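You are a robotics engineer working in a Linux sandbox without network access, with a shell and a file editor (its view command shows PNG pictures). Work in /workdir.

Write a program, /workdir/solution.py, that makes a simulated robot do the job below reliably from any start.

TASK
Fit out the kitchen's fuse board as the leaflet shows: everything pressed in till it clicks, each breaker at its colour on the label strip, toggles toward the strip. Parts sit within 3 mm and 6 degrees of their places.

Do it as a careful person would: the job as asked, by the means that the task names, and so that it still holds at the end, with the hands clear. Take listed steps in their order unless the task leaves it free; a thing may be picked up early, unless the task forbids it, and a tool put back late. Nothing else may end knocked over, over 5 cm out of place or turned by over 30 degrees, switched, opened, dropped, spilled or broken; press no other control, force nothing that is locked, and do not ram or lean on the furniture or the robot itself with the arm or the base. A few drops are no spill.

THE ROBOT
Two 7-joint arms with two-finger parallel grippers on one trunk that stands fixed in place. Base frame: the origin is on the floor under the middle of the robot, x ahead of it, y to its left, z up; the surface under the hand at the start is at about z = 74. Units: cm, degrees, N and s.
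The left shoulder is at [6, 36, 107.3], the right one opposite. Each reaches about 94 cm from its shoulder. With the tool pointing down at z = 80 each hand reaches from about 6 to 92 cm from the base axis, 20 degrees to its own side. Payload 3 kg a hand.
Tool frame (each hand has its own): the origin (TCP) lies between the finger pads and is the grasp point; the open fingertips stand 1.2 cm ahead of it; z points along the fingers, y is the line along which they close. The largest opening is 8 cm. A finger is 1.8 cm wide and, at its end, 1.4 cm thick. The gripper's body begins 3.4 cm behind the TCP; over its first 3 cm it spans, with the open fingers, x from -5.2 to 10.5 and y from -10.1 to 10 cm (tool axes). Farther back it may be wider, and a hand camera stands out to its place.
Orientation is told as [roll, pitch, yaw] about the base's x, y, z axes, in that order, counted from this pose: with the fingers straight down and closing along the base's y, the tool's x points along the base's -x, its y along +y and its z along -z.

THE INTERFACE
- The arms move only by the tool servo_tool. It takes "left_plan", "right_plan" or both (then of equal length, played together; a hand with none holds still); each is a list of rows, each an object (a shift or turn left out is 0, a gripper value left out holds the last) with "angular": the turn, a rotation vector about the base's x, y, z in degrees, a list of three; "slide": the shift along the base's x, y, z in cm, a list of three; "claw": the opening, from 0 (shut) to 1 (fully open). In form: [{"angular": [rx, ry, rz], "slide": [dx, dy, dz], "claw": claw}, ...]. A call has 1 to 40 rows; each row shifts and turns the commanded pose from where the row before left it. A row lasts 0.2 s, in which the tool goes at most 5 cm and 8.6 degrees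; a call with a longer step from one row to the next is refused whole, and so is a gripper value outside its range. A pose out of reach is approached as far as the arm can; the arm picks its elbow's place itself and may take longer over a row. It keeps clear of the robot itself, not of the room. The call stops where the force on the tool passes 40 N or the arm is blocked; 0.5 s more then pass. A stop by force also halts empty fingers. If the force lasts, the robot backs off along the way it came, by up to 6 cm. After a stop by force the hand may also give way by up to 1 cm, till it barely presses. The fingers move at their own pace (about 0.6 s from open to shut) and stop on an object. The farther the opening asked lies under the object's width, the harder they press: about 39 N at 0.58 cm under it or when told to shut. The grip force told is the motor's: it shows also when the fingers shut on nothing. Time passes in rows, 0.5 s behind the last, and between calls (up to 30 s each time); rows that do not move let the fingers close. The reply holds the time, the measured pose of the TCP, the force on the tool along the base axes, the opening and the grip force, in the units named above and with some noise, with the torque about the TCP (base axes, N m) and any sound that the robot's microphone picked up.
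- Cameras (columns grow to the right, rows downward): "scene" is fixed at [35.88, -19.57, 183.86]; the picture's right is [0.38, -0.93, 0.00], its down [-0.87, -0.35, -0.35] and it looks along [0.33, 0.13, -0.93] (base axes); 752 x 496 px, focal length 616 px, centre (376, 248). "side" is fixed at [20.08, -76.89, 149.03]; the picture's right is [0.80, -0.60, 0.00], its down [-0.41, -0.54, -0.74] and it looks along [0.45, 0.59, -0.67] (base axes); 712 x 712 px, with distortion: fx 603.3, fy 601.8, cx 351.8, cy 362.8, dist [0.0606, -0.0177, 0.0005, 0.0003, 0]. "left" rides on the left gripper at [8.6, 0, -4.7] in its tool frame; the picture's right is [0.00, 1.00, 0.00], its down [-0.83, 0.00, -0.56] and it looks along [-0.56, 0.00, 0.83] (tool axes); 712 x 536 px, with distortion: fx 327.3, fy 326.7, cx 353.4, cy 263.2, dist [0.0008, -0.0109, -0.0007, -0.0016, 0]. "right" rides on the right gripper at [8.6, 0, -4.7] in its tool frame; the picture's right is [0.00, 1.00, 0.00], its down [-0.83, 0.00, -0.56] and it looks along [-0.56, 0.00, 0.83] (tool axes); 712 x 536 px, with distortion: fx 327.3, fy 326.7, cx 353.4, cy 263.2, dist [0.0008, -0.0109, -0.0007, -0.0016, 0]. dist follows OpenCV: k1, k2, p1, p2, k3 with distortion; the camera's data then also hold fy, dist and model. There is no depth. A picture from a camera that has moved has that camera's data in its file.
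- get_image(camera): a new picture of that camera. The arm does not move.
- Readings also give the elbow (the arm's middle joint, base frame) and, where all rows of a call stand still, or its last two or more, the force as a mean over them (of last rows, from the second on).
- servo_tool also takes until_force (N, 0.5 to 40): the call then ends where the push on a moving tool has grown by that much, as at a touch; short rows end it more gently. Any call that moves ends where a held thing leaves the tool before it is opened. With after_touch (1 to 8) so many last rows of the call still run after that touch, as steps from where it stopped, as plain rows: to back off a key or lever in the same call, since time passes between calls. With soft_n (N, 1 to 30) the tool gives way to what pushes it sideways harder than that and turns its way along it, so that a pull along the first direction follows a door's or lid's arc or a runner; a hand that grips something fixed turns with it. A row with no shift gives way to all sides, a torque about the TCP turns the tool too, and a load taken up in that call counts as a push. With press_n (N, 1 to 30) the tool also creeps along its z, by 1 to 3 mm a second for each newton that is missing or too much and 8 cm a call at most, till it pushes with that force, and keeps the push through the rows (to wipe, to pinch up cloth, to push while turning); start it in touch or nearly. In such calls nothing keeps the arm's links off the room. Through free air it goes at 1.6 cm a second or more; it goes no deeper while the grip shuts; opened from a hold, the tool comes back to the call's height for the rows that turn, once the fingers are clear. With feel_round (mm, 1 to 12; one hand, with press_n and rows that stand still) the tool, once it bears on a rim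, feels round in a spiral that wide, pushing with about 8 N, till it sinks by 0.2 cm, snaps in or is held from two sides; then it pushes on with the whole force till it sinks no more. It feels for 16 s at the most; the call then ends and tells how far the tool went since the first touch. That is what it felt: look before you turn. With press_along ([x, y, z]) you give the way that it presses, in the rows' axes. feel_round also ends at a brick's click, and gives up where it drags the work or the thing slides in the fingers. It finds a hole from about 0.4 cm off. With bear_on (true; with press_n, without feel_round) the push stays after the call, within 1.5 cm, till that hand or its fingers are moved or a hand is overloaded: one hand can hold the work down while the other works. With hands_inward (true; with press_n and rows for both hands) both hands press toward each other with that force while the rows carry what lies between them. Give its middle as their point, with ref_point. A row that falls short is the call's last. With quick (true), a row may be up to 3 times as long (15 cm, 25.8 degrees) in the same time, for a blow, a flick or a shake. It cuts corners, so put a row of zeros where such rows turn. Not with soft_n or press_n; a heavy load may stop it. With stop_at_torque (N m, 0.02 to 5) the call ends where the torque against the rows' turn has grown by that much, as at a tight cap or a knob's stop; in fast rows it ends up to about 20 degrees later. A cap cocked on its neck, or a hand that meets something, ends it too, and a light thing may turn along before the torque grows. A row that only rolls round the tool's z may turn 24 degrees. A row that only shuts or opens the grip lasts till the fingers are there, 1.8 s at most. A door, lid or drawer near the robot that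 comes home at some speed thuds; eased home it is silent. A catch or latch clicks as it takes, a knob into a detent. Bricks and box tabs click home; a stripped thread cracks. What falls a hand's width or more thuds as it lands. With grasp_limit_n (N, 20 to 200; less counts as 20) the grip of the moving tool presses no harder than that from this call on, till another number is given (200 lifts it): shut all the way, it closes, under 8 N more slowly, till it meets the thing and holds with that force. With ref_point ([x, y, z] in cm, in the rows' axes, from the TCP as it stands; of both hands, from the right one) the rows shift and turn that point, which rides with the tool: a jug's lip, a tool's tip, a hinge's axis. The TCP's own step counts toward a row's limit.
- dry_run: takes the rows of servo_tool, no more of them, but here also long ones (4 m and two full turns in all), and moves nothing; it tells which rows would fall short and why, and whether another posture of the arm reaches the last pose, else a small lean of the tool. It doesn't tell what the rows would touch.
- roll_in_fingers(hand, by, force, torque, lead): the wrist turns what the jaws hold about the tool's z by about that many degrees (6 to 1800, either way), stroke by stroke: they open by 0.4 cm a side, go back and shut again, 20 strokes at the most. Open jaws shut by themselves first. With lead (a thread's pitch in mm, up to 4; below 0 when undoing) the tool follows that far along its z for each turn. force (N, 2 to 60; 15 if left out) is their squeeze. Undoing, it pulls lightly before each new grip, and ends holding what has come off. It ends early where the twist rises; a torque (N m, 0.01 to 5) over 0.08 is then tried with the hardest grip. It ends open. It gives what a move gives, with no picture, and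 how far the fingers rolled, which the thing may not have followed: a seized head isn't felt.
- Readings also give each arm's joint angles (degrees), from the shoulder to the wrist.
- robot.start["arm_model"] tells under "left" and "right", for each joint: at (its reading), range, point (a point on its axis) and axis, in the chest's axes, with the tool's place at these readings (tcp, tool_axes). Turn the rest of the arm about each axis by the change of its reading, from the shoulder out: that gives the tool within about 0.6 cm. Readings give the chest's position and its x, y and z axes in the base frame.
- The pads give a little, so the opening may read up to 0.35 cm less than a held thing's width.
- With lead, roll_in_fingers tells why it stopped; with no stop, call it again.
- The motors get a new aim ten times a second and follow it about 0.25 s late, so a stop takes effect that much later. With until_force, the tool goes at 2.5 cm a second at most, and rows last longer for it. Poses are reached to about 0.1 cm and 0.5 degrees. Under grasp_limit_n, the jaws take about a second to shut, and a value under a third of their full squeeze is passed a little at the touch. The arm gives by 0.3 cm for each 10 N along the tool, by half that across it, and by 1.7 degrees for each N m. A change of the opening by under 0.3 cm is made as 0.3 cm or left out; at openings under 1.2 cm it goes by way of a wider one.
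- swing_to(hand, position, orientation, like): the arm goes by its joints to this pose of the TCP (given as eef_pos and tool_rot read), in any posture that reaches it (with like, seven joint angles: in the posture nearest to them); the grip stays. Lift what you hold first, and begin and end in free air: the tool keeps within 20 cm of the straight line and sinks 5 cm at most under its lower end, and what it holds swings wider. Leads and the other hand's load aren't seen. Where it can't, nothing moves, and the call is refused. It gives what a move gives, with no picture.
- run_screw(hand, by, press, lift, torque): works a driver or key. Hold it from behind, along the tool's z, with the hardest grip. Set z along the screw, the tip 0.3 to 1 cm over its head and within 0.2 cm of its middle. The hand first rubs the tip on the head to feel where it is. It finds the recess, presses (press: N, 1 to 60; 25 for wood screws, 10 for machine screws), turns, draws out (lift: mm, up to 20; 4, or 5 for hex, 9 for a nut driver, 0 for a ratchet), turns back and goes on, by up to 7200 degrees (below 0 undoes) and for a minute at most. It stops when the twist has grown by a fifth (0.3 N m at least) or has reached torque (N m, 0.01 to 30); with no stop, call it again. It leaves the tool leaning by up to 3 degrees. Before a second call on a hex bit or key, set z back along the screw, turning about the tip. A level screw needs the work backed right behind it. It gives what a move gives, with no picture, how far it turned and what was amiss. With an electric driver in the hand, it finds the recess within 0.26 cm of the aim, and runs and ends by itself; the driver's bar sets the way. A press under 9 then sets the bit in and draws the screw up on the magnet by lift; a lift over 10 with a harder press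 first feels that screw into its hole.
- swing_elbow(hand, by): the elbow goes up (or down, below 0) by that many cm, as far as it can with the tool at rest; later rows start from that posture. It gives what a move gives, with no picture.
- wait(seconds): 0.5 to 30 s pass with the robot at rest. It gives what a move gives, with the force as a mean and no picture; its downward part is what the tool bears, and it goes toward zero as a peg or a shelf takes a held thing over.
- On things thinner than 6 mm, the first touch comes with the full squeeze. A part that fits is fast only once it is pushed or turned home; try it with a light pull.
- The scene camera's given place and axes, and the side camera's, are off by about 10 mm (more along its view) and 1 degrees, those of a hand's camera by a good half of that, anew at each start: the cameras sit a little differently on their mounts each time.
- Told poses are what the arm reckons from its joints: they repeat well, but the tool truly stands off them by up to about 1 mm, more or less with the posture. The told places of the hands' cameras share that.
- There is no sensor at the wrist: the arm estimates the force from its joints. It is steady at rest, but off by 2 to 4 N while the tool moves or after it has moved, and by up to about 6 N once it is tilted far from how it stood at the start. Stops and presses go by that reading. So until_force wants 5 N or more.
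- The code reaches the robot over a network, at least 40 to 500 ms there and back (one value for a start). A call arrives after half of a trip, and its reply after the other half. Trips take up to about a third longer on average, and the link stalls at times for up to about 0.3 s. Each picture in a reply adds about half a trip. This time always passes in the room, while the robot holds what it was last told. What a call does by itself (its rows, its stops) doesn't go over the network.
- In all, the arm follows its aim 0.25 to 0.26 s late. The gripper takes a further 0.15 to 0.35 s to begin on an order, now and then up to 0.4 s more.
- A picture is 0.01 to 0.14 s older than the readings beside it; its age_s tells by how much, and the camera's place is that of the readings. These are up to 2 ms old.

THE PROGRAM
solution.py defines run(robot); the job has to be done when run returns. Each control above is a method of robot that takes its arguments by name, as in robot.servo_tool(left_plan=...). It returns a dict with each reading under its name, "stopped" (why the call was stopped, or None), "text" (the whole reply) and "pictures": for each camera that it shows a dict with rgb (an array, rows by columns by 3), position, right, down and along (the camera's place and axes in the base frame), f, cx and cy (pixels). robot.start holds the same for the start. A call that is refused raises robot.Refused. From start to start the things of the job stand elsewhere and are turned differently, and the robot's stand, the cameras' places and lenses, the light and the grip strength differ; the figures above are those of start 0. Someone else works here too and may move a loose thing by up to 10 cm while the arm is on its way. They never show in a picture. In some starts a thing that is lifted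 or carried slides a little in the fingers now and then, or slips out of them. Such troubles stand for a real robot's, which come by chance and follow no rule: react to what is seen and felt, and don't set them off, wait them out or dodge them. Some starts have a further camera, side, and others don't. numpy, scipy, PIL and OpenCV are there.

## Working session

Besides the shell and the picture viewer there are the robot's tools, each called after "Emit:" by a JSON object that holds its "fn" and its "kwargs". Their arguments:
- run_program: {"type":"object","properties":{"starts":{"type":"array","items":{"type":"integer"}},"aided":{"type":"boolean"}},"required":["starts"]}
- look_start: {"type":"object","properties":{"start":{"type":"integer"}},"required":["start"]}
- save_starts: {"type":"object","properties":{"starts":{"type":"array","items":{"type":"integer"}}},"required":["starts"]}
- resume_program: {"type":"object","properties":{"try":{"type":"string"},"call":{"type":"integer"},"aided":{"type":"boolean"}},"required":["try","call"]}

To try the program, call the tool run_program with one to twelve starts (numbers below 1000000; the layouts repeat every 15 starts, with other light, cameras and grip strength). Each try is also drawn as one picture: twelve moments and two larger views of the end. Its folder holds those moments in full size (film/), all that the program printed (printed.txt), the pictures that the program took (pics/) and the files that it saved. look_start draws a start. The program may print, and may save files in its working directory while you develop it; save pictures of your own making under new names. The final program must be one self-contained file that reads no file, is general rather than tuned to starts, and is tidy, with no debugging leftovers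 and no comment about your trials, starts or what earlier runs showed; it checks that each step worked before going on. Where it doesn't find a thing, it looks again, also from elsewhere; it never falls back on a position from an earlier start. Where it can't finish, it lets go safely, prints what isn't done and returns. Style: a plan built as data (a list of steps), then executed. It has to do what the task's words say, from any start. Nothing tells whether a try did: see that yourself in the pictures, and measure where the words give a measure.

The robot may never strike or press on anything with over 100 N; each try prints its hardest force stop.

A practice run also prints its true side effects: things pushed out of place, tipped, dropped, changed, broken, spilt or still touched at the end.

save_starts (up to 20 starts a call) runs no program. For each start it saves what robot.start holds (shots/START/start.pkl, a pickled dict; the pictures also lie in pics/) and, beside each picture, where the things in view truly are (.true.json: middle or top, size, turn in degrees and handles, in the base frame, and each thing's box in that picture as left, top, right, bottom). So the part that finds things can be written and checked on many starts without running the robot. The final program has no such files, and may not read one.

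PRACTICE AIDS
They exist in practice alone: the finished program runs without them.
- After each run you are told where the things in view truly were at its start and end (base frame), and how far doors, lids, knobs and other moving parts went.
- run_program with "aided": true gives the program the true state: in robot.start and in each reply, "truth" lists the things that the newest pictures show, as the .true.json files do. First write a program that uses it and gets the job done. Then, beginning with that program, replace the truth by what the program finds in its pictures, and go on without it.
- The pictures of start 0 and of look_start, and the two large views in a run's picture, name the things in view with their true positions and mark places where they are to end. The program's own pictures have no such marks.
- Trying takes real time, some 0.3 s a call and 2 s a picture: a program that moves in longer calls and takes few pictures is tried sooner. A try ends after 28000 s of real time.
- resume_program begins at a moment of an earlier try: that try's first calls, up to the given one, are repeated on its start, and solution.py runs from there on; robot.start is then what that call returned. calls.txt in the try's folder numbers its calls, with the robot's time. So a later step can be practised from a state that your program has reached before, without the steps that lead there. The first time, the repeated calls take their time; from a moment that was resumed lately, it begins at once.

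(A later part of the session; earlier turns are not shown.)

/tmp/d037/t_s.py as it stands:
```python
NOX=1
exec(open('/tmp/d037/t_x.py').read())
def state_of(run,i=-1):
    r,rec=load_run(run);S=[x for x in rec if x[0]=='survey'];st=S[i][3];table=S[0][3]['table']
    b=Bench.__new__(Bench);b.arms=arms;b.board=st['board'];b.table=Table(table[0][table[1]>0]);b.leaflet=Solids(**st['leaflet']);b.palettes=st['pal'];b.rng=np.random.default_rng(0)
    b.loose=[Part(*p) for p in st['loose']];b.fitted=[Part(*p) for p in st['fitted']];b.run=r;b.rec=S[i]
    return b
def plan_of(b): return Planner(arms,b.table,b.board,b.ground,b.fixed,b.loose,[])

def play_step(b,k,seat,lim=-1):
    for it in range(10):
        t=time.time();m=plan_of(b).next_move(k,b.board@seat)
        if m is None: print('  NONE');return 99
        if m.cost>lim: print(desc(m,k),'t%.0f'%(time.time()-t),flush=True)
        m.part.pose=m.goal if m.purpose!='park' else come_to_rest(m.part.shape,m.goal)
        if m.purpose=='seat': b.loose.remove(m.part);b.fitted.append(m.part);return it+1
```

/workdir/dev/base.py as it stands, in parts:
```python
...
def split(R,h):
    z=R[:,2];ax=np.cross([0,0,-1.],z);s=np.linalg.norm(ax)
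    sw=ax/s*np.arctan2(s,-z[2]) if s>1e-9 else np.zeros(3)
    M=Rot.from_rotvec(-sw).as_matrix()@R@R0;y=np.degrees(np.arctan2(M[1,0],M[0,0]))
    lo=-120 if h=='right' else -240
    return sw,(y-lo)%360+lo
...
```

```bash
cd /workdir; cat dev/t_mem.py; cat dev/t_s.py; cat dev/t_tray.py; cat src/20_shapes.py
```

```text
import sys,tracemalloc
sys.argv[1:]=['x']
exec(open('/workdir/dev/t_tray.py').read())
def go(n,pose):
    b,p,(k,seat)=base(RUNS[5],n);p.pose=pose(p);pl=plan_of(b)
    for name,f in (('taking',lambda:pl.taking(p).min()),('pinch',lambda:pl.pinch(p).cost),('next',lambda:desc(pl.next_move(k,b.board@seat),k))):
        tracemalloc.start();t=time.time();r=f();print(k,name,r,'peak MB',tracemalloc.get_traced_memory()[1]>>20,'t%.0f'%(time.time()-t),flush=True);tracemalloc.stop()
go(2,lambda p:frame((83.14,-27.12,77.2),(180,0,0)))
go(9,lambda p:on_table(p.shape,(frame((89.4,-25,0),(0,0,0))@frame(turn=(-90,0,0)))[None])[0])
NOX=1
exec(open('/workdir/dev/t_x.py').read())
def state_of(run,i=-1):
    r,rec=load_run(run);S=[x for x in rec if x[0]=='survey'];st=S[i][3];table=S[0][3]['table']
    b=Bench.__new__(Bench);b.arms=arms;b.board=st['board'];b.table=Table(table[0][table[1]>0]);b.leaflet=Solids(**st['leaflet']);b.palettes=st['pal'];b.rng=np.random.default_rng(0)
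    b.loose=[Part(*p) for p in st['loose']];b.fitted=[Part(*p) for p in st['fitted']];b.run=r;b.rec=S[i]
    return b
def plan_of(b): return Planner(arms,b.table,b.board,b.ground,b.fixed,b.loose,[],b.rng)

def play_step(b,k,seat,lim=-1):
    for it in range(10):
        t=time.time();m=plan_of(b).next_move(k,b.board@seat)
        if m is None: print('  NONE');return 99
        if m.cost>lim: print(desc(m,k),'t%.0f'%(time.time()-t),flush=True)
        m.part.pose=m.goal if m.purpose!='park' else come_to_rest(m.part.shape,m.goal)
        if m.purpose=='seat': b.loose.remove(m.part);b.fitted.append(m.part);return it+1
"""usage: t_tray.py make <seeds> <file> | plan <file> [ids]: resting poses of parts dropped over the tray, and the first move"""
exec(open('/workdir/dev/t_s.py').read())
RUNS=open('/tmp/L').read().split();_S={}
def base(run,n):
    if run not in _S: _S[run]=state_of(run,0)
    b0=_S[run];b=Bench.__new__(Bench);b.__dict__.update(b0.__dict__);b.loose=[Part(p.kind,p.pose.copy()) for p in b0.loose];b.fitted=[];S=steps()
    for k,seat in S[:n+1]:
        p=min((p for p in b.loose if p.kind==k),key=lambda p:np.linalg.norm(p.centre-b.board[:3,3]))
        if len(b.fitted)<n: b.loose.remove(p);p.pose=b.board@seat;b.fitted.append(p)
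    b.loose=[q for q in b.loose if q is p or q.kind!=k]
    return b,p,S[n]
def dense(shape):
    s=np.concatenate([skin_of(*x,0.22) for x in zip(shape.solids.mid,shape.solids.half,shape.solids.round)])
    return np.r_[s[~shape.solids.contains(s[:,0]+.05*unit(s[:,1])),0],shape.creases[:,0]]
def make(seed):
    rng=np.random.default_rng(seed);run=RUNS[rng.integers(len(RUNS))];n=int(rng.integers(19));b,p,(k,seat)=base(run,n)
    rel=Relief(b.table.grid,b.ground+b.things(p));H=dense(p.shape);c0=p.shape.centre
    def lay(T):
        P=H@T[:,:3,:3].transpose(0,2,1)+T[:,None,:3,3];return raised(T,(rel.under(P)-P[...,2]).max(1,keepdims=True))
    cen=lambda T:T[...,:3,:3]@c0+T[...,:3,3]
    while True:
        g=(b.board@seat)[:3,3];c=g+(p.centre-g)*rng.uniform(0,1)+rng.normal(size=3)*3.5;l=apply(np.linalg.inv(b.board),c)
        if abs(l[0])<13 and abs(l[1])<19: break
    T=frame(c,(0,0,0))@frame(turn=rng.normal(size=3)*rng.choice([15,50,120]))@frame(turn=(0,0,rng.uniform(0,360)));T=lay((frame(c-cen(T))@T)[None])[0]
    mu=rng.uniform(.05,.35);fails=0
    for it in range(300):
        ch=rng.normal(size=(40,6))*(.15,.15,0,4,4,3)*rng.choice([.4,1,2],(40,1));U=lay(nudged(T,ch,cen(T)));d=cen(U)-cen(T)
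        gain=-d[:,2]-mu*np.hypot(d[:,0],d[:,1])*.5
        if gain.max()>.004: T=U[gain.argmax()];fails=0
        else: fails+=1
        if fails>8: break
    return run,n,T
if sys.argv[1]=='make':
    pickle.dump({s:make(s) for s in eval(sys.argv[2])},open(sys.argv[3],'wb'))
if sys.argv[1]=='plan':
    D=pickle.load(open(sys.argv[2],"rb"))
    for s in (eval(sys.argv[3]) if len(sys.argv)>3 else D):
        if s not in D: continue
        run,n,T=D[s];b,p,(k,seat)=base(run,n);p.pose=T;t=time.time();pl=plan_of(b);tk=pl.taking(p).min();m=None
        if tk>25 or len(sys.argv)>3: m=pl.next_move(k,b.board@seat)
        print(s,run,n,k,apply(np.linalg.inv(b.board),p.centre).round(1),'up',T[2,:3].round(2),'take %.1f'%tk,'OK' if tk<=25 and not m else 'NONE' if m is None else desc(m,k),'t%.0f'%(time.time()-t),flush=True)
# ------------------------------------------------------------------ shapes
# Every shape has x toward the back of the board, y to the left and z up, as it is when fitted.

MATERIALS = ("wood", "grey", "black", "red", "orange", "green", "blue", "purple", "brass")
WOOD = MATERIALS.index("wood")
PITCH = 1.8
RAIL_X, RIB_X, HOLE_X, STRIP_X = -3.5, 3.6, 8.2, -8.65
ROW_YS = (10, 0, -10)  # of the holes and of the ribs, from left to right
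FLOOR, RAIL_TOP, RIM = 1.55, 2.3, 4.0
NOTCH_X, NOTCH_Z = 1.8, 0.42  # the corner of the notch that a module has underneath for the rail


def line(start, end, facing=(0, 0, 0), also_facing=(0, 0, 0), count=None):
    """Outline samples, as rows of point, tangent and two directions that the eye must lie toward."""
    start, end = np.array(start, float), np.array(end, float)
    count = count or round(np.clip(np.linalg.norm(end - start) / 0.2, 2, 10))
    points = start + (end - start) * (np.arange(count)[:, None] + 0.5) / count
    return np.stack(np.broadcast_arrays(points, unit(end - start), facing, also_facing), 1)


def circle(centre, radius, outward=0, upward=0, count=32):
    angle = np.arange(count) * 2 * np.pi / count
    out = np.c_[np.cos(angle), np.sin(angle), np.zeros(count)]
    return np.stack(np.broadcast_arrays(np.add(centre, radius * out), np.cross(UP, out), outward * out, upward * UP), 1)


def flanks(radius, bottom, top):
    """The upright lines that bound a cylinder, for each side that it can be seen from."""
    out = circle(0, 1, count=24)[:, 0]
    return [line(radius * unit(a + b) + bottom * UP, radius * unit(a + b) + top * UP, side * a, -side * b, 4)
            for a, b in zip(out, np.roll(out, 1, 0)) for side in (1, -1)]


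def creases_of(mid, half, is_round):
    """Sparse samples of a solid's edges, as rows of point, tangent and the normals of the faces that meet there."""
    if is_round:
        return [circle(mid + side * half * UP, half[0], 1, side, 16) for side in (1, -1)]
    return [line(mid + a * half, mid + b * half, *np.diag(a)[a == b], count=round(half[a != b][0] * 2 + 0.1) or 1)
            for a, b in BOX_EDGES]


def skin_of(mid, half, is_round, spacing):
    """Surface samples, as rows of point and of normal times area."""
    rows = []
    for axis, side in itertools.product([2] if is_round else range(3), (-1, 1)):
        counts = np.maximum(1, np.round(2 * half / spacing)).astype(int)
        counts[axis] = 1
        grid = (2 * np.indices(counts).reshape(3, -1).T + 1) / counts - 1
        grid[:, axis] = side
        area = 4 * half.prod() / half[axis] / len(grid)
        rows += [(mid + g * half, side * area * np.eye(3)[axis])
                 for g in grid if not is_round or np.hypot(*g[:2]) < 1]
    if is_round:
        count = round(2 * np.pi * half[0] / spacing)
        rows += [(point, out * 4 * np.pi * half[0] * half[2] / count)
                 for point, _, out, _ in circle(mid, half[0], 1, count=count)]
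    return np.array(rows)


class Shape:
    """Solids with a material each. The thing is told by the first material, whose middle is its anchor."""

    def __init__(self, blocks, outline=None, marks=(), round_ones=False, spacing=0.75):
        self.solids = Solids.of([block[1:] for block in blocks], round_ones)
        self.materials = np.array([MATERIALS.index(block[0]) for block in blocks])
        self.core, corners = self.solids.grown(-0.04), self.solids.corners()
        self.centre = (corners.min(0) + corners.max(0)) / 2
        each = list(zip(self.solids.mid, self.solids.half, self.solids.round))
        outline = outline or [line(mid + a * half, mid + b * half) for mid, half, _ in each for a, b in BOX_EDGES]
        edges = np.concatenate(outline)
        self.outline = np.concatenate([edges, *marks])
        creases = np.concatenate([crease for solid in each for crease in creases_of(*solid)])
        beside = 0.05 * (creases[:, 2] - creases[:, 3])
        buried = self.solids.contains(creases[:, 0] + beside) | self.solids.contains(creases[:, 0] - beside)
        self.creases = creases[~buried]
        skins = [skin_of(*solid, np.minimum(spacing, 1.5 * np.median(solid[1]))) for solid in each]
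        skins = [s[~self.solids.contains(s[:, 0] + 0.05 * unit(s[:, 1]))] for s in skins]
        self.skin = np.concatenate(skins)
        self.hull = np.r_[self.skin[::2, 0], edges[::2, 0]]
        self.skin_materials = np.repeat(self.materials, [len(s) for s in skins])
        self.anchor = self.skin[self.skin_materials == self.materials[0], 0].mean(0)
        self.skin[self.skin_materials == MATERIALS.index("brass"), 1] *= (0.3, 0.3, 0)  # its top looks much like wood


def module_shape(colour, units):
    side = units * PITCH / 2 - 0.05
    blocks = [("grey" if colour == "white" else colour, -2.23, 2.23, -side, side, 4.62, 6.6),
              ("grey", -4.07, 4.07, -side, side, NOTCH_Z, 4.62),
              ("grey", -4.07, -NOTCH_X, -side, side, 0, NOTCH_Z),
              ("grey", NOTCH_X, 4.07, -side, side, 0, NOTCH_Z)]
    if colour != "white":
        blocks.append(("grey" if units > 1 else "black", -1.48, -0.74, 0.25 - side, side - 0.25, 6.6, 7.27))
    shape = Shape(blocks)
    shape.outline[:, 0, 2] = shape.outline[:, 0, 2].clip(0.13)  # its feet are rounded
    return shape


def bar_shape(colour):
    screws = [circle((0, 0.9 * i, 2.72), 0.24, count=8) for i in range(-3, 4)]
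    return Shape([(colour, -0.69, 0.69, -3.47, 3.47, 0, 1.87), ("brass", -0.37, 0.37, -3.26, 3.26, 1.87, 2.5)],
                 marks=screws, spacing=(0.35, 0.8, 0.6))


def grommet_shape():
    outline = [circle(1.65 * UP, 1.48, -side, side, 48) for side in (1, -1)]
    outline += [circle(0.7 * UP, 1.47, side, side, 48) for side in (1, -1)]
    outline += [circle(0.08 * UP, 0.95, 1), circle(0.08 * UP, 0.95, -1, -1)]
    marks = [circle(1.76 * UP, 0.79, count=16), *flanks(1.48, 0.8, 1.55), *flanks(0.95, 0.1, 0.7)]
    return Shape([("black", -1.48, 1.48, -1.48, 1.48, 0.7, 1.65), ("black", -0.95, 0.95, -0.95, 0.95, 0, 0.7)],
                 outline, marks, round_ones=True, spacing=0.45)


def board_shape():
    blocks = [("grey", -11, 11, -17, 17, 1.16, FLOOR),
              ("grey", -11, -8.36, -17, 17, FLOOR, RIM + 0.1),
              ("grey", 10.75, 11, -17, 17, FLOOR, RIM),
              ("grey", RAIL_X - 1.75, RAIL_X + 1.75, -14.46, 14.46, FLOOR, RAIL_TOP)]
    outline = []
    for s in (-1, 1):
        blocks += [("grey", -11, 11, s * 16.75, s * 17, FLOOR, RIM),
                   ("grey", RAIL_X - 2.2, RAIL_X + 2.2, s * 14.46, s * 15.24, FLOOR, RIM + 0.05),
                   ("wood", -12.5, 12.5, s * 13, s * 16, 0, 1.16)]
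        for height, facing in ((RIM, -s), (1.16, s)):
            outline += [line((s * 11, -17, height), (s * 11, 17, height), (facing, 0, 0), count=42),
                        line((-11, s * 17, height), (11, s * 17, height), (0, facing, 0), count=37)]
        outline += [line((RAIL_X + s * 1.71, -14, RAIL_TOP), (RAIL_X + s * 1.71, 14, RAIL_TOP), (-s, 0, 0), count=35),
                    line((STRIP_X + s * 0.285, -14.4, RIM + 0.1), (STRIP_X + s * 0.285, 14.4, RIM + 0.1), count=32)]
    for y in ROW_YS:
        blocks.append(("grey", RIB_X - 0.2, RIB_X + 0.2, y - 2, y + 2, FLOOR, 2.15))
        outline.append(circle((HOLE_X, y, FLOOR), 1.0, 1))
        outline += [line((RIB_X - 0.15, end, 1.95), (RIB_X + 0.15, end, 1.95), count=3) for end in (y - 2.02, y + 2.02)]
    shape = Shape(blocks, outline, spacing=3.0)
    shape.outline[:, 0, 2] -= 0.06  # its edges are rounded
    shape.core.mid = shape.core.mid - 0.06 * UP
    return shape


def hand_at(tools, opening, closing_to=None):
    """The hand's solids at each tool pose. With closing_to, the fingers also fill their way to that opening."""
    hands = HAND.at(tools)
    closing_to = opening if closing_to is None else closing_to
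    middle, travel = (np.broadcast_to(opening + sign * closing_to, tools.shape[:-2]).ravel() for sign in (1, -1))
    hands.mid += hands.axes[..., 1] * np.outer(middle / 4, FINGER_SIDES).reshape(-1, 1)
    hands.half[:, 1] += np.outer(travel / 4, abs(FINGER_SIDES)).ravel()
    return hands


# In the tool frame: three pieces of each shut finger, then the body, its upper part, the camera and the wrist.
FINGER = ((0.9, 0, 1.4, -0.9, 1.2), (1.0, 0.8, 2.0, -2.1, -0.9), (1.05, 0.6, 2.7, -3.4, -2.1))
HAND = Solids.of([(-x, x, side * inner, side * outer, z0, z1) for x, inner, outer, z0, z1 in FINGER for side in (-1, 1)]
                 + [(-2.2, 2.2, -10.1, 10.1, -6.4, -3.4), (-2.6, 2.6, -10.3, 10.3, -10.5, -5.6),
                    (-5.2, 10.8, -1.7, 1.7, -10.5, -5.0), (-4.8, 4.8, -4.8, 4.8, -26, -9.5)])
FINGER_SIDES = np.sign(HAND.mid[:, 1])
MODULE_UNITS = {"red": 2, "black": 2, "purple": 1, "blue": 1, "orange": 1, "green": 1, "white": 1}
SHAPES = {f"{colour} module": module_shape(colour, units) for colour, units in MODULE_UNITS.items()}
SHAPES.update({f"{colour} bar": bar_shape(colour) for colour in ("green", "blue")})
SHAPES["grommet"] = grommet_shape()
BOARD = board_shape()
# What looks unlike the rest of the tray: its label strip, its end stops and its holes.
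BOARD_MARKINGS = (Solids.of([(STRIP_X - 0.3, STRIP_X + 0.3, -15, 15, RIM, RIM + 0.1)]
                            + [(RAIL_X - 2.2, RAIL_X + 2.2, s * 14.46, s * 15.24, FLOOR, RIM) for s in (-1, 1)])
                  + Solids.of([(HOLE_X - 1, HOLE_X + 1, y - 1, y + 1, 1.16, FLOOR) for y in ROW_YS], True)).grown(0.15)
LEAFLET = Shape([("grey", 0, 0.3, -21, 21, 0, 31.5)], spacing=2.0)
LEAFLET_FOOT = Solids.of([(0.5, 20, -21, 21, 0, 0.5)])
LEAFLET_LEAN = frame(turn=(0, 28, 0))
```

```bash
cd /workdir; cat src/30_view.py; sed -n 1,382p src/40_find.py
```

```text
# ---------------------------------------------------------------- pictures


class View:
    """One picture with its camera; `own` are the solids of the hand that took it."""

    def __init__(self, camera, picture, own=NOTHING):
        self.camera, self.own = camera, own
        self.rgb = picture["rgb"]
        self.smooth = cv2.GaussianBlur(self.rgb.astype(np.float32) / 255, (0, 0), 0.8)
        self.size = np.array(self.rgb.shape[1::-1])
        axes = np.array([picture["right"], picture["down"], picture["along"]]).T
        self.pose = self.told = frame(picture["position"], Rotation.from_matrix(axes).as_rotvec(degrees=True))
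        self.focal = np.array([picture["f"], picture.get("fy", picture["f"])], float)
        self.centre = np.array([picture["cx"], picture["cy"]], float)
        self.distortion = np.array(picture.get("dist", np.zeros(5)), float)

    @property
    def eye(self):
        return self.pose[:3, 3]

    def correct(self, mount_error):
        self.pose = self.told @ frame(mount_error[:3], mount_error[3:])

    def project(self, points):
        local = (points - self.eye) @ self.pose[:3, :3]
        depth = np.maximum(local[..., 2], 1e-3)
        x, y = np.clip(local[..., 0] / depth, -1.6, 1.6), np.clip(local[..., 1] / depth, -1.6, 1.6)
        k1, k2, p1, p2, k3 = self.distortion
        r = x * x + y * y
        gain = 1 + r * (k1 + r * (k2 + r * k3)) + 2 * (p1 * y + p2 * x)
        return np.stack([x * gain + p2 * r, y * gain + p1 * r], -1) * self.focal + self.centre

    def rays(self, pixels):
        lens = np.array([[self.focal[0], 0, self.centre[0]], [0, self.focal[1], self.centre[1]], [0, 0, 1]])
        plane = cv2.undistortPoints(np.asarray(pixels, float).reshape(-1, 1, 2), lens, self.distortion)[:, 0]
        return unit(np.c_[plane, np.ones(len(plane))] @ self.pose[:3, :3].T)

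    def inside(self, pixels, border=0):
        return ((pixels >= border) & (pixels <= self.size - 1 - border)).all(-1)

    def sees(self, points, blockers=NOTHING):
        seen = self.inside(self.project(points), 4)
        seen[seen] = ~(self.own + blockers).hides(self.eye, points[seen])
        return seen

    def sample(self, pixels, image=None):
        """Interpolated values at a two-dimensional array of pixels."""
        return cv2.remap(self.smooth if image is None else image, pixels.astype(np.float32), None,
                         cv2.INTER_LINEAR, borderMode=cv2.BORDER_REPLICATE)

    def edges_near(self, shape, pose, blockers, reach):
        """Seeks each visible outline sample's edge within `reach` cm across the outline.

        Returns the samples' points, the pixels found, their normals and the edges' strengths."""
        points = apply(pose, shape.outline[:, 0])
        tangents, facings = shape.outline[:, 1] @ pose[:3, :3].T, shape.outline[:, 2:] @ pose[:3, :3].T
        keep = ((facings * (self.eye - points)[:, None]).sum(2) >= 0).all(1)
        keep[keep] = self.sees(points[keep], blockers + shape.core.at(pose))
        keep &= np.linalg.norm(np.cross(tangents, unit(points - self.eye)), axis=1) > 0.35
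        if not keep.any():
            return np.zeros((0, 3)), np.zeros((0, 2)), np.zeros((0, 2)), np.zeros(0)
        points = points[keep]
        pixels = self.project(points)
        along = unit(self.project(points + 0.01 * tangents[keep]) - pixels)
        across = along[:, ::-1] * (-1, 1)
        radius = np.clip(reach * self.focal[0] / np.linalg.norm(points - self.eye, axis=1), 2, 30)[:, None]
        steps = np.arange(-np.ceil(radius.max()) - 1.5, np.ceil(radius.max()) + 1.6, 0.5)
        track = pixels[:, None] + steps[:, None] * across[:, None]
        profile = sum(self.sample(track + k * along[:, None]) for k in (-1.5, 0, 1.5)) / 3
        slope = np.linalg.norm(profile[:, 4:] - profile[:, :-4], axis=2) / 2
        before, peak, after, steps = slope[:, :-2], slope[:, 1:-1], slope[:, 2:], steps[3:-3]
        merit = peak * (peak >= before) * (peak > after) * np.exp(-(steps / radius) ** 2) * (abs(steps) <= radius)
        best = np.arange(len(points)), merit.argmax(1)
        bend = np.minimum(before[best] - 2 * peak[best] + after[best], -1e-9)
        shift = steps[best[1]] + np.clip(0.25 * (before[best] - after[best]) / bend, -0.5, 0.5)
        return points, pixels + shift[:, None] * across, across, peak[best] * (merit[best] > 0)


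def solve(errors, values, spread, weights=1.0, tolerance=np.inf):
    """Robust Gauss-Newton steps for values that are expected within `spread` of zero."""
    for _ in range(3):
        error = errors(values)
        slopes = np.stack([(errors(values + 1e-3 * step) - error) * 1e3 for step in np.diag(spread)], 1)
        weighted = slopes.T * (weights / (1 + (error / tolerance) ** 2))
        values = values - spread * np.linalg.solve(weighted @ slopes + np.eye(len(values)),
                                                   weighted @ error + values / spread)
    return values


def fit_outline(shape, views, arrange, spread, reaches, blockers=NOTHING, values=None):
    """Adjusts values till the shape's outline lies on the pictures' edges.

    arrange(values) returns the shape's pose. Also returns the share of the outline that found its edge."""
    spread = np.array(spread, float)
    values = np.zeros(len(spread)) if values is None else values
    for reach in reaches:
        pose = arrange(values)
        found = [view.edges_near(shape, pose, blockers, reach) for view in views]
        strength = np.concatenate([edges[3] for edges in found])
        if len(strength) < 8:
            return values, 0.0
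        local = [apply(np.linalg.inv(pose), edges[0]) for edges in found]
        scale = np.concatenate([view.focal[0] / np.linalg.norm(edges[0] - view.eye, axis=1)
                                for view, edges in zip(views, found)])

        def errors(trial):
            moved = arrange(trial)
            return np.concatenate([((view.project(apply(moved, points)) - edges[1]) * edges[2]).sum(1)
                                   for view, points, edges in zip(views, local, found)])

        tolerance = np.maximum(0.5, reach * scale / 4)
        weights = np.clip(strength / 0.04, 0, 1) ** 2 / (2 * tolerance) ** 2
        values = solve(errors, values, spread, weights, tolerance)
    return values, float(np.mean((abs(errors(values)) < np.maximum(1.0, 0.06 * scale)) & (strength > 0.01)))


def ground_grid(x_range, y_range, z, cell):
    x, y = np.meshgrid(np.arange(*x_range, cell), np.arange(*y_range, cell), indexing="ij")
    return np.stack([x, y, np.full(x.shape, z)], -1)


def match_board(view):
    """Where the pale tray with its rail and holes best matches a picture from afar, or None."""
    x, y, _ = ground_grid((-13.5, 13.6), (-19.5, 19.6), 0, 0.5).transpose(2, 0, 1)
    look = 1.0 * ((abs(x) < 11) & (abs(y) < 17)) - 0.3 * ((abs(x - RAIL_X) < 1.75) & (abs(y) < 15))
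    look -= 1.5 * (np.hypot(x - HOLE_X, (y + 5) % 10 - 5) < 1.1) * (abs(y) < 12)
    look = ndimage.gaussian_filter(look, 1.0).astype(np.float32)
    pale = np.log(view.smooth + 0.02) @ np.float32([-0.5, 0, 1.5])
    best, pose = 0.6, None
    for yaw in range(-45, 46, 3):
        grid = apply(flat(70, 0, yaw), ground_grid((-60, 60), (-70, 70), 2.5, 0.5))
        score = cv2.matchTemplate(view.sample(view.project(grid), pale), look, cv2.TM_CCOEFF_NORMED)
        i, j = np.unravel_index(score.argmax(), score.shape)
        if score[i, j] > best:
            best, pose = score[i, j], flat(*grid[i + x.shape[0] // 2, j + x.shape[1] // 2, :2], yaw)
    return pose


def sight_board(view, guess, within):
    """The board's pose in this picture's camera frame, sought up to `within` cm from a guess, or None."""
    if view.sees(apply(guess, BOARD.outline[:, 0])).mean() < 0.6:
        return None
    steps = 1.2 * np.arange(-round(within / 1.2), round(within / 1.2) + 1)
    for shift in sorted(itertools.product(steps, steps, (0, -1.5, 1.5)), key=np.linalg.norm):
        start = frame(view.pose[:3, :3] @ shift) @ guess
        values, share = fit_outline(BOARD, [view], lambda v: nudged(start, v), [1.0] * 6,
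                                    (1.0, 0.8, 0.6, 0.45, 0.3, 0.2, 0.15, 0.15))
        if share > 0.87:
            return np.linalg.inv(view.pose) @ nudged(start, values)
    return None


def calibrate(sightings):
    """The board's pose and each camera's mounting error that explain the board as each view saw it."""
    board = flat(*np.median([(*pose[:2, 3], yaw_of(pose)) for pose in
                             (view.told @ seen for view, seen in sightings.items())], axis=0))
    cameras = sorted({view.camera for view in sightings})
    marks = np.array([(x, y, FLOOR) for x in (-8, 8) for y in (-10, 10)])

    def errors(values):
        points, mounts = apply(nudged(board, (*values[:2], 0, 0, 0, values[2])), marks), values[3:].reshape(-1, 2, 3)
        return np.ravel([apply(np.linalg.inv(view.told @ frame(*mounts[cameras.index(view.camera)])), points)
                         - apply(seen, marks) for view, seen in sightings.items()]) / 0.1

    spread = np.array([3, 3, 3] + [0.5, 0.5, 1.0, 0.6, 0.6, 0.6] * len(cameras))
    values = solve(errors, np.zeros(len(spread)), spread)
    values = solve(errors, values, spread, tolerance=1.5)
    return nudged(board, (*values[:2], 0, 0, 0, values[2])), dict(zip(cameras, values[3:].reshape(-1, 6)))
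# ---------------------------------------------------------- finding things

# Material, then mean and spread of (redness, yellowness, lightness) as logarithms relative to the tray's floor.
COLOURS = (("grey", (0.06, 0.09, -0.7), (0.04, 0.05, 0.2)), ("grey", (0, -0.01, -0.2), (0.025, 0.04, 0.25)),
           ("black", (0.06, 0.07, -1.5), (0.06, 0.08, 0.25)), ("black", (0, -0.03, -1.1), (0.03, 0.04, 0.2)),
           ("red", (0.85, 0.5, -0.35), (0.2, 0.13, 0.3)), ("orange", (0.5, 0.95, -0.3), (0.08, 0.22, 0.3)),
           ("green", (-0.5, 0.2, -0.8), (0.18, 0.14, 0.35)), ("blue", (-0.22, -0.52, -0.8), (0.1, 0.18, 0.35)),
           ("blue", (-0.03, -0.25, -1.2), (0.07, 0.09, 0.35)),
           ("purple", (0.3, -0.38, -0.55), (0.08, 0.1, 0.35)), ("brass", (0.1, 0.8, -0.7), (0.2, 0.25, 0.4)))
# The turns from upright at which each sort of part can lie on a level surface.
RESTS = {"grommet": [(0, turn, 0) for turn in (0, 53, 90, 180)],
         "bar": [(0, turn, 0) for turn in (0, 90, -90, 180)],
         "module": [(0, 0, 0), (90, 0, 0), (-90, 0, 0), (0, 90, 0), (0, -90, 0), (0, 180, 0)]}
HALF_TURN = frame(turn=(0, 0, 180))
# The first steps of a search, as shift and turn, for a part that lies level and for one that may lean.
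LEVEL_SPREAD, FREE_SPREAD = np.array([(0.6, 0.6, 0, 0, 0, 10), (0.6, 0.6, 0.3, 10, 10, 10)])


@dataclass(eq=False)
class Part:
    kind: str
    pose: np.ndarray
    quality: float = 1.0

    @property
    def shape(self):
        return SHAPES[self.kind]

    @property
    def sort(self):
        return self.kind.split()[-1]

    @property
    def solids(self):
        return self.shape.solids.at(self.pose)

    @property
    def centre(self):
        return apply(self.pose, self.shape.centre)

    @property
    def has_toggle(self):
        return self.sort == "module" and self.kind != "white module"

    @property
    def height(self):
        """Of its lowest point, over the table."""
        return self.pose[2, 3] - on_table(self.shape, self.pose[None])[0, 2, 3]

    @property
    def level(self):
        """Flat on any of its sides."""
        return abs(self.pose[2, :3]).max() > 0.995

    @property
    def standing(self):
        return self.pose[2, 2] > 0.995


def solids_of(parts):
    return sum((part.solids for part in parts), NOTHING)


def hues(rgb, white):
    red, green, blue = np.moveaxis(np.log(rgb / white + 0.03), -1, 0)
    return np.stack([red - green, (red + green) / 2 - blue, np.maximum(np.maximum(red, green), blue)], -1)


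def learn_palette(views, board, labels=()):
    """One camera's white, which is that of the tray's floor, and the colours with those of table and labels added."""
    def typical(local):
        points = apply(board, local.reshape(-1, 3))
        seen = [view.project(points)[view.sees(points, BOARD.solids.at(board))] for view in views]
        colours = [view.sample(pixels[None])[0] for view, pixels in zip(views, seen) if len(pixels)]
        return np.median(np.concatenate(colours), 0)

    white = typical(ground_grid((0, 7), (-14, 14), FLOOR + 0.05, 0.5))
    table = hues(typical(ground_grid((-17, 15), (-45, 45), 0, 1)), white)
    colours = [*COLOURS, ("wood", table + (0.01, 0.02, -0.1), (0.04, 0.06, 0.28))]
    for colour in {colour for colour, _ in labels} - {"white"}:
        label = hues(typical(np.array([(STRIP_X, y, RIM + 0.15) for name, y in labels if name == colour])), white)
        colours.append((colour, label - (0, 0, 0.15), (0.03, 0.04, 0.2) + 0.12 * abs(label) * (1, 1, 0)))
    return white, colours


def material_chances(rgb, palette):
    """For each material, how likely each colour is to be of it."""
    white, colours = palette
    colour = hues(rgb, white).astype(np.float32)
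    chances = np.zeros((len(MATERIALS),) + colour.shape[:-1], np.float32)
    for name, mean, spread in colours:
        distance = (((colour - np.float32(mean)) / np.float32(spread)) ** 2) @ np.ones(3, np.float32)
        chances[MATERIALS.index(name)] += (1 + distance / 6) ** -4.5 / np.prod(spread)
    return chances / (chances.sum(0) + 0.2)


def edge_field(rgb):
    """How near each pixel is to an edge, as a complex number whose angle is twice that of the edge's normal."""
    across, down = (cv2.Sobel(np.log(rgb.mean(2) + 0.03), -1, *order) * 625 for order in ((1, 0), (0, 1)))
    doubled = (across + 1j * down) ** 2
    edges = (cv2.Canny(np.int16(across), np.int16(down), 60, 120, L2gradient=True) > 0) * doubled / (abs(doubled) + 1e4)
    return np.complex64(sum(1.25 * blur * ndimage.gaussian_filter(edges, blur) for blur in (1.2, 3)))


class Evidence:
    """A picture's materials and edges through an ideal lens, and what the things found so far explain of them."""

    def __init__(self, view, palette):
        self.view, self.eye = view, view.eye
        self.width, self.height = view.size // 2
        lens = np.diag([*view.focal / 2, 1])
        lens[:2, 2] = view.centre / 2
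        self.focal = lens[0, 0]
        self.matrix = lens @ np.linalg.inv(view.pose)[:3]
        v, u = np.indices((self.height, self.width))
        self.rays = (np.stack([u, v, np.ones_like(u)], -1) @ np.linalg.inv(self.matrix[:, :3]).T).astype(np.float32)
        rgb = view.sample(view.project(self.eye + self.rays))
        self.chances, self.edges = material_chances(rgb, palette), edge_field(rgb)
        self.lightness = hues(rgb, palette[0])[..., 2]
        self.explained = self.chances[WOOD].copy()
        self.depth = np.full(u.shape, 1e3, np.float32)
        self.depth[[0, -1]] = self.depth[:, [0, -1]] = 0
        self.explain(view.own)

    def explain(self, solids, materials=None):
        """Draws known solids in. Without materials, they account for whatever is seen there."""
        for i in range(len(solids.mid)):
            corners = solids[[i]].corners() @ self.matrix[:, :3].T + self.matrix[:, 3]
            if corners[:, 2].max() < 1:
                continue
            pixels = corners[:, :2] / corners[:, 2:] if corners[:, 2].min() > 0.1 else np.diag(self.view.size)
            (u0, v0), (u1, v1) = np.clip([pixels.min(0), pixels.max(0) + 2], 0, 1e4).astype(int)
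            patch = np.s_[v0:v1, u0:u1]
            depth = solids[[i]].entry(self.eye, self.rays[patch].reshape(-1, 3)).reshape(self.depth[patch].shape)
            nearer = depth < self.depth[patch]
            self.depth[patch][nearer] = depth[nearer]
            if materials is None:
                self.explained[patch][nearer], self.edges[patch][nearer] = 1, 0
            else:
                self.explained[patch][nearer] = self.chances[materials[i]][patch][nearer]

    def locate(self, projected):
        """Flat pixel indices of points given as (u * depth, v * depth, depth), and whether they show."""
        depth = np.maximum(projected[2], 0.01)
        u = np.clip(projected[0] / depth + 0.5, 0, self.width - 1).astype(np.int32)
        v = np.clip(projected[1] / depth + 0.5, 0, self.height - 1).astype(np.int32)
        index = v * self.width + u
        return index, (depth < self.depth.take(index) + 0.3) & (depth > 1)

    def gain(self, index, materials):
        return self.chances.take(index + materials * self.depth.size) - self.explained.take(index)

    def weigh(self, points):
        """Flat pixel indices of points, and how much this picture counts there."""
        projected = np.float32(self.matrix[:, :3]) @ np.float32(points.T) + np.float32(self.matrix[:, 3:])
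        index, shows = self.locate(projected)
        return index, shows * np.minimum(1, self.focal / np.maximum(projected[2], 1) / 6) ** 2


def agreement(shape, poses, evidence, every=1):
    """For each pose, how much better the pictures' colours and edges are explained with the shape there."""
    points, normals = np.float32(shape.skin[::every].transpose(1, 2, 0))
    creases, tangents, *faces = np.float32(shape.creases.transpose(1, 2, 0))
    sums, sizes = np.zeros((2, len(poses))), 1e-3
    for seen in evidence:
        turns, shifts = np.split(np.float32(seen.matrix @ poses).transpose(1, 0, 2), [3], 2)
        toward = np.einsum("nij,ni->nj", poses[:, :3, :3], seen.eye - poses[:, :3, 3]) - shape.centre
        toward = np.float32(unit(toward) * min(1, seen.focal / np.linalg.norm(toward[0]) / 6) ** 2)
        index, shows = seen.locate(turns @ points + shifts)
        colours = np.maximum(toward @ normals, 0), shows, seen.gain(index, shape.skin_materials[::every])
        projected, onward = turns @ creases + shifts, turns @ tangents
        index, shows = seen.locate(projected)
        right, down = onward[:2] * projected[2] - projected[:2] * onward[2]
        doubled = (down + 1j * right) ** 2
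        facing = (np.maximum(*(toward @ face for face in faces)) > 0) * np.linalg.norm(toward[0])
        edges = facing, shows, (seen.edges.take(index) * doubled).real / (abs(doubled) + 1)
        sums += np.array([(facing * shows * gain).sum(1) for facing, shows, gain in (colours, edges)])
        sizes += np.array([(facing * (0.2 + 0.8 * shows)).sum(1) for facing, shows, _ in (colours, edges)])
    return np.dot((1, 0.7), sums / sizes)


def votes(evidence, points, value):
    """The pictures' weighted mean of value(picture, pixel indices) at each of a grid of points."""
    total, weights = 0.0, 0.15
    for seen in evidence:
        index, weight = seen.weigh(points.reshape(-1, 3))
        total, weights = total + weight * value(seen, index), weights + weight
    return (total / weights).reshape(points.shape[:-1])


def on_table(shape, poses):
    """The poses lowered or raised till the shape rests on the table."""
    lying = abs(poses[:, 2, :3]) * shape.solids.half[:, None]
    drop = np.where(shape.solids.round[:, None], np.hypot(lying[..., 0], lying[..., 1]) + lying[..., 2], lying.sum(2))
    rested = poses.copy()
    rested[:, 2, 3] = TABLE_Z - (shape.solids.mid @ poses[:, 2, :3].T - drop).min(0)
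    return rested


def come_to_rest(shape, pose):
    """Where a part ends when it is let go on the table with a slight lean."""
    up = pose[:3, abs(pose[2, :3]).argmax()]
    lean = np.cross(up * np.sign(up[2]), UP)
    turn = unit(lean) * np.degrees(np.arcsin(np.linalg.norm(lean)))
    return on_table(shape, nudged(pose, (0, 0, 0, *turn), apply(pose, shape.centre))[None])[0]


class Relief:
    """The height of whatever a part could lie on, over a grid on the table."""

    def __init__(self, grid, solids):
        self.corner, self.cell = grid[0, 0, :2], 0.25
        fine = ground_grid(*zip(self.corner, grid[-1, -1, :2]), TABLE_Z, self.cell)
        sky, depth = fine.mean((0, 1)) + 1e4 * UP, 1.0
        for i in range(len(solids)):
            depth = np.minimum(depth, solids[[i]].entry(sky, fine.reshape(-1, 3) - sky))
        self.heights = sky[2] - 1e4 * depth.reshape(fine.shape[:2])

    def under(self, points):
        cells = (points[..., :2] - self.corner) / self.cell + 0.5
        cells = np.clip(cells, 0, np.array(self.heights.shape) - 1).astype(int)
        return self.heights[cells[..., 0], cells[..., 1]]

    def lay(self, shape, poses):
        """The poses lowered or raised till the shape touches what is under it."""
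        points = shape.hull @ poses[:, :3, :3].transpose(0, 2, 1) + poses[:, None, :3, 3]
        return raised(poses, (self.under(points) - points[..., 2]).max(1, keepdims=True))


def climb(shape, poses, evidence, spread, rng, rounds=6, keep=20, relief=None):
    """Random hill climbing from the best of many poses; returns the poses reached, best first."""
    poses = poses[np.argsort(-agreement(shape, poses, evidence, 2))[:keep]]
    for size in np.geomspace(1, 0.2, rounds):
        changes = rng.normal(size=(len(poses), 24, 6)) * spread * size * (np.arange(24) > 0)[:, None]
        centres = poses[:, :3, :3] @ shape.centre + poses[:, :3, 3]
        trials = nudged(poses[:, None], changes, centres[:, None]).reshape(-1, 4, 4)
        trials = relief.lay(shape, trials) if relief else trials
        merit = agreement(shape, trials, evidence).reshape(len(poses), -1)
        best = trials[24 * np.arange(len(poses)) + merit.argmax(1)]
        poses = best[np.argsort(-merit.max(1))][:max(4, len(poses) * 3 // 4)]
    return poses


def refine(shape, pose, views, blockers, spread, reaches=(0.5, 0.3, 0.2, 0.15)):
    """The pose fitted to the pictures' edges, and the share of the outline that was found."""
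    pivot, spread = apply(pose, shape.centre), np.maximum(spread, 1e-4)
    values, share = fit_outline(shape, views, lambda v: nudged(pose, v, pivot), spread, reaches, blockers)
    return nudged(pose, values, pivot), share


class Table:
    """The part of the table's top that holds these points, as a solid and as a grid."""

    def __init__(self, points):
        (x, y), (length, width), yaw = cv2.minAreaRect(np.float32(points[:, :2]))
        self.top = Solids.of([(-length / 2, length / 2, -width / 2, width / 2, -3, 0)]).at(flat(x, y, yaw))
        self.grid = ground_grid(*np.c_[points.min(0), points.max(0)][:2], TABLE_Z, 0.5)

    def margin(self, points):
        """How far each point lies inside the edge."""
        return (self.top.half[0] - abs((points - self.top.mid[0]) @ self.top.axes[0]))[..., :2].min(-1)


def find_table(evidence, board):
    x, y = board[:2, 3]
    grid = ground_grid((x - 35, x + 28), (y - 64, y + 64), TABLE_Z, 0.5)
    wood = votes(evidence, grid, lambda seen, index: seen.chances[WOOD].take(index)) > 0.5
    return Table(grid[ndimage.binary_opening(wood, np.ones((9, 9)))])


def find_leaflet(evidence, board, rng):
    """The solids of the leaflet that leans behind the board, and of its foot."""
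    changes = rng.uniform((8, -30, 0, 0, 0, -40), (35, 30, 0, 0, 0, 40), (4000, 6))
    pose = climb(LEAFLET, nudged(board, changes) @ LEAFLET_LEAN, evidence, (2, 2, 0, 0, 0, 4), rng)[0]
    views = [seen.view for seen in evidence]
    pose, _ = refine(LEAFLET, pose, views, NOTHING, (1, 1, 0.1, 0.5, 0.5, 2), (2, 1.5, 1, 0.6, 0.4))
    if agreement(LEAFLET, pose[None], evidence)[0] < 0.3:
        return NOTHING
    return LEAFLET.solids.at(pose) + LEAFLET_FOOT.at(flat(*pose[:2, 3], yaw_of(pose)))


def toggle_lead(part, views, blockers):
    """Above 0 if a module's toggle looks to be where its pose has it, below 0 if at the other end."""
    toggle, merits = part.shape.solids[-1], []
    marks = toggle.mid + np.outer(np.linspace(-0.6, 0.6, 5), toggle.half * (0, 1, 0))
    dark = MATERIALS[part.shape.materials[-1]] == "black"
    clear = [view for view in views
             if view.sees(apply(part.pose, np.r_[marks, marks * (-1, 1, 1)]), blockers + part.solids[:2]).all()]
    for pose in (part.pose, part.pose @ HALF_TURN):
        edges = [view.edges_near(part.shape, pose, blockers, 0.1) for view in views]
        strength = np.concatenate([found[3][apply(np.linalg.inv(pose), found[0])[:, 2] > 6.65] for found in edges])
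        shade = sum(np.log(view.sample(view.project(apply(pose, marks))[None]).mean() + 0.03) for view in clear)
        merits.append(np.minimum(strength / 0.03, 1).sum() / (len(strength) + 5) - 0.1 * dark * shade)
    return merits[0] - merits[1]


def settle(part, evidence, blockers, spread):
    """The part fitted to the edges, turned the way round that the pictures show, and rated."""
    views = [seen.view for seen in evidence]
    if not views:
        return Part(part.kind, part.pose, 0.0)
    pose, _ = refine(part.shape, part.pose, views, blockers, spread)
    reverse = toggle_lead(Part(part.kind, pose), views, blockers) < 0 if part.has_toggle else pose[0, 0] < 0
    pose, share = refine(part.shape, pose @ HALF_TURN if reverse else pose, views, blockers, spread, (0.2, 0.15))
    merits = {kind: agreement(shape, pose[None], evidence)[0] for kind, shape in SHAPES.items()
              if np.allclose(shape.solids.half[0], part.shape.solids.half[0])}
    other_colour = max(merits.values()) > merits[part.kind] + 0.02
    fitted = Part(part.kind, pose, share * merits[part.kind])
    no_room = fitted.height < -0.35 or blockers.contains(fitted.centre[None])[0]
    return replace(fitted, quality=0.0) if other_colour or no_room else fitted


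def best_views(evidence, point, count=5):
    worth = [seen.weigh(point + 1.5 * CORNERS)[1].mean() for seen in evidence]
    return [evidence[i] for i in np.argsort(worth)[::-1][:count] if worth[i] > 0]


def likely_places(kind, evidence, points, count):
    """The points, out of layers of a grid, where a kind's own colour stands out most and is not yet explained."""
    heat = votes(evidence, points, lambda seen, index: seen.gain(index, SHAPES[kind].materials[0]))
    heat = ndimage.gaussian_filter(heat, (0, 1, 1)) - ndimage.gaussian_filter(heat.clip(0), (0, 8, 8))
    places = []
    while len(places) < count and heat.max() > 0.05:
        places.append(points.reshape(-1, 3)[heat.argmax()])
        heat[np.linalg.norm(points - places[-1], axis=-1) < 4] = 0
    return places


def poses_near(shape, place, rest, rng, lean=0):
    """Random poses of a shape, lying at or near a rest, with its anchor near a place."""
    leans, yaws = rng.normal(size=(800, 3)) * lean, rng.uniform(-180, 180, (800, 1)) * UP
    poses = frame(turn=leans) @ frame(turn=yaws) @ frame(turn=rest)
    poses[:, :3, 3] = place + rng.normal(size=(800, 3)) * 0.7 - poses[:, :3, :3] @ shape.anchor
    return poses


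def fit_standing(kind, place, evidence, blockers, rng):
    """The best match near a place for a part that stands on the table."""
    shape, near = SHAPES[kind], best_views(evidence, place)
    poses = climb(shape, on_table(shape, poses_near(shape, place, (0, 0, 0), rng)), near, LEVEL_SPREAD, rng, 5, 8)
    return settle(Part(kind, poses[0]), near, blockers, LEVEL_SPREAD / 2)


def fit_anyhow(kind, place, evidence, blockers, rng, relief):
    """The best match near a place for a part that may have fallen over, or else may lean on something."""
    shape, near, fits = SHAPES[kind], best_views(evidence, place), []
    for rest, leaning in itertools.product(RESTS[kind.split()[-1]], (False, True)):
        spread = FREE_SPREAD if leaning else LEVEL_SPREAD
        poses = relief.lay(shape, poses_near(shape, place, rest, rng, 25 * leaning))
        poses = climb(shape, poses, near, spread, rng, 6 + 3 * leaning, 8, relief)
        part = settle(Part(kind, poses[0]), near, blockers, spread / 2)
        fits.append((part.quality * (1 - 0.15 * leaning), part))
    return max(fits, key=lambda fit: fit[0])[1]


def comb_board(kind, board, evidence, blockers, rng, relief):
    """The best match anywhere on the board, where a grey part shows little but its edges."""
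    shape, near, starts = SHAPES[kind], best_views(evidence, board[:3, 3], 8), []
    for rest, x, y in itertools.product(RESTS[kind.split()[-1]], range(-9, 10, 3), range(-15, 16, 3)):
        poses = relief.lay(shape, poses_near(shape, apply(board, (x, y, 0)), rest, rng, 15))
        starts.append(poses[agreement(shape, poses, near, 8).argmax()])
    pose = climb(shape, np.array(starts), near, FREE_SPREAD, rng, 12, 150)[0]
    return settle(Part(kind, pose), best_views(evidence, pose[:3, 3]), blockers, FREE_SPREAD / 2)


def read_strip(evidence, board):
    """The colours on the label strip from left to right, each with the middle of its place; [] if unreadable."""
    places = PITCH * (7.5 - np.arange(16))
    points = apply(board, [[(STRIP_X, y + shift, RIM + 0.1) for shift in (-0.4, 0, 0.4)] for y in places])
    colours = list(MODULE_UNITS)
    chances = {colour: votes(evidence, points, lambda seen, index: seen.chances[material].take(index)).mean(1)
               for colour in colours for material in SHAPES[f"{colour} module"].materials[:1]}
    dark = votes(evidence, points, lambda seen, index: seen.lightness.take(index)).mean(1) < -0.5
    chances["black"], chances["white"] = (chances["black"] + chances["white"]) * np.array([dark, ~dark])
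    seen, labels = [colours[i] for i in np.argmax(list(chances.values()), 0)], []
    while seen:
        colour, units, first = seen[0], MODULE_UNITS[seen[0]], 16 - len(seen)
        if seen[:units] != [colour] * units:
            return []
        labels.append((colour, places[first:first + units].mean()))
        seen = seen[units:]
    return labels
```

```bash
cd /workdir; grep -h "PRESS grommet" runs/04[1-4]*/log.txt runs/03[3-9]*/log.txt | python3 -c "
import sys,re,numpy as np
R=[]
for l in sys.stdin:
    m=re.findall(r'\[([^\]]*)\]',l)
    a=[np.array(x.split(),float) for x in m]
    R.append((a[0][2],np.hypot(*a[0][:2]),a[2][2],np.hypot(*a[2][:2]),'True' in l))
R=np.array(R);print(len(R))
for lo,hi in ((-1,0),(0,.1),(.1,.2),(.2,.25),(.25,.3),(.3,.35),(.35,.4),(.4,.5),(.5,3)):
    k=(R[:,0]>=lo)&(R[:,0]<hi);print(lo,hi,k.sum(),R[k,4].sum())
print(R[R[:,4]==0].round(2))
print(np.percentile(R[R[:,4]==1,2],[0,1,50,99,100]))
"; grep -n "grommet" runs/044_start1250/log.txt | grep -v "^.*parts" | cut -c1-220 | tail -30
```

```text
127
-1 0 0 0.0
0 0.1 22 21.0
0.1 0.2 83 83.0
0.2 0.25 18 18.0
0.25 0.3 1 1.0
0.3 0.35 0 0.0
0.35 0.4 1 0.0
0.4 0.5 1 0.0
0.5 3 1 0.0
[[ 0.45  0.02  0.28  0.35  0.  ]
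 [ 0.35  0.98 -0.26  1.1   0.  ]
 [ 0.05  0.13 -0.14  0.19  0.  ]
 [ 1.53  1.04  1.52  1.2   0.  ]]
[-0.13   -0.1078 -0.01    0.1     0.1   ]
30:MOVE c43 for grommet left hole: right grommet [ 65.15 -58.28  74.82] w3.0/4.6 tilt20 head75 st56.6 -> SEAT tilt20 head15 st68.6 cost 2.6 t20.6
51:  FEEL grommet touch [-0.07  0.03  0.62]/[0.1 0.2 0.1] end [-0.17  0.    0.23]/[ 0.3 -0.8 -0.1]
54:  PRESS grommet touch [-0.17  0.    0.23]/[ 0.3 -0.8 -0.1] end [-0.09 -0.    0.1 ]/[ 0.4 -1.9 -0. ] click True
59:MOVE c68 for grommet middle hole: left grommet [74.49 25.5  74.82] w3.0/4.6 tilt0 head-101 st61.4 -> park[71.51 -8.  ] up0 tilt0 head-90 st70.6 cost 9.9 t9.0
77:MOVE c86 for grommet middle hole: right grommet [71.51 -8.   77.12] w3.0/4.6 tilt10 head45 st60.0 -> SEAT tilt10 head0 st68.3 cost 1.0 t7.2
100:  PRESS grommet touch [0.08 0.05 0.18]/[ 0.1 -0.1  0.2] end [0.03 0.01 0.02]/[ 0.1 -0.4  0.2] click True
103:MOVE c109 for grommet right hole: right grommet [ 93.09 -47.87  74.82] w3.0/4.6 tilt35 head178 st71.1 -> park[ 71.52 -26.  ] up0 tilt35 head75 st64.5 cost 14.3 t4.4
121:MOVE c127 for grommet right hole: right grommet [ 71.52 -26.    77.12] w3.0/4.6 tilt5 head45 st56.8 -> SEAT tilt5 head0 st68.0 cost 1.0 t1.2
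142:  FEEL grommet touch [ 0.02 -0.01  0.55]/[-0.3  0.  -0.3] end [ 0.02 -0.    0.45]/[ 0.1 -0.9  0.3]
146:  PRESS grommet touch [ 0.02 -0.    0.45]/[ 0.1 -0.9  0.3] end [ 0.35 -0.    0.28]/[ 0.3 -1.5  0.5] click False
155:  PRESS grommet touch [0.98 0.06 0.35]/[ 0.3 -1.6  0.4] end [ 1.1  -0.06 -0.26]/[-0.1 -1.1  0.1] click False
157:  !press_home: the grommet did not click
191:  INSPECT grommet [ 81.35 -26.99  75.67] q1.13 4 -> [ 81.34 -27.01  75.73] up[-0.01 -0.03  1.  ] q1.15 [('cable grommet', [81.3, -27.0, 76.3], 180)]
193:MOVE c209 for grommet right hole: right grommet [ 81.34 -27.01  75.73] w3.0/4.6 tilt4 head-1 st66.6 -> SEAT tilt5 head0 st68.0 cost 1.0 t2.9
216:  PRESS grommet touch [-0.1  -0.09  0.05]/[-0.3 -0.1  0.2] end [ 0.13 -0.14 -0.14]/[-0.  -1.3  0.2] click False
225:  PRESS grommet touch [1.04 0.01 1.53]/[-0.  -1.3  0.2] end [ 1.2  -0.04  1.52]/[ 0.1 -0.9  0.2] click False
227:  !press_home: the grommet did not click
258:  INSPECT grommet [ 83.18 -27.15  76.33] q0.89 4 -> [ 83.14 -27.12  76.46] up[-0.02  0.08 -1.  ] q0.91 [('cable grommet', [83.1, -27.1, 76.3], 180)]
```

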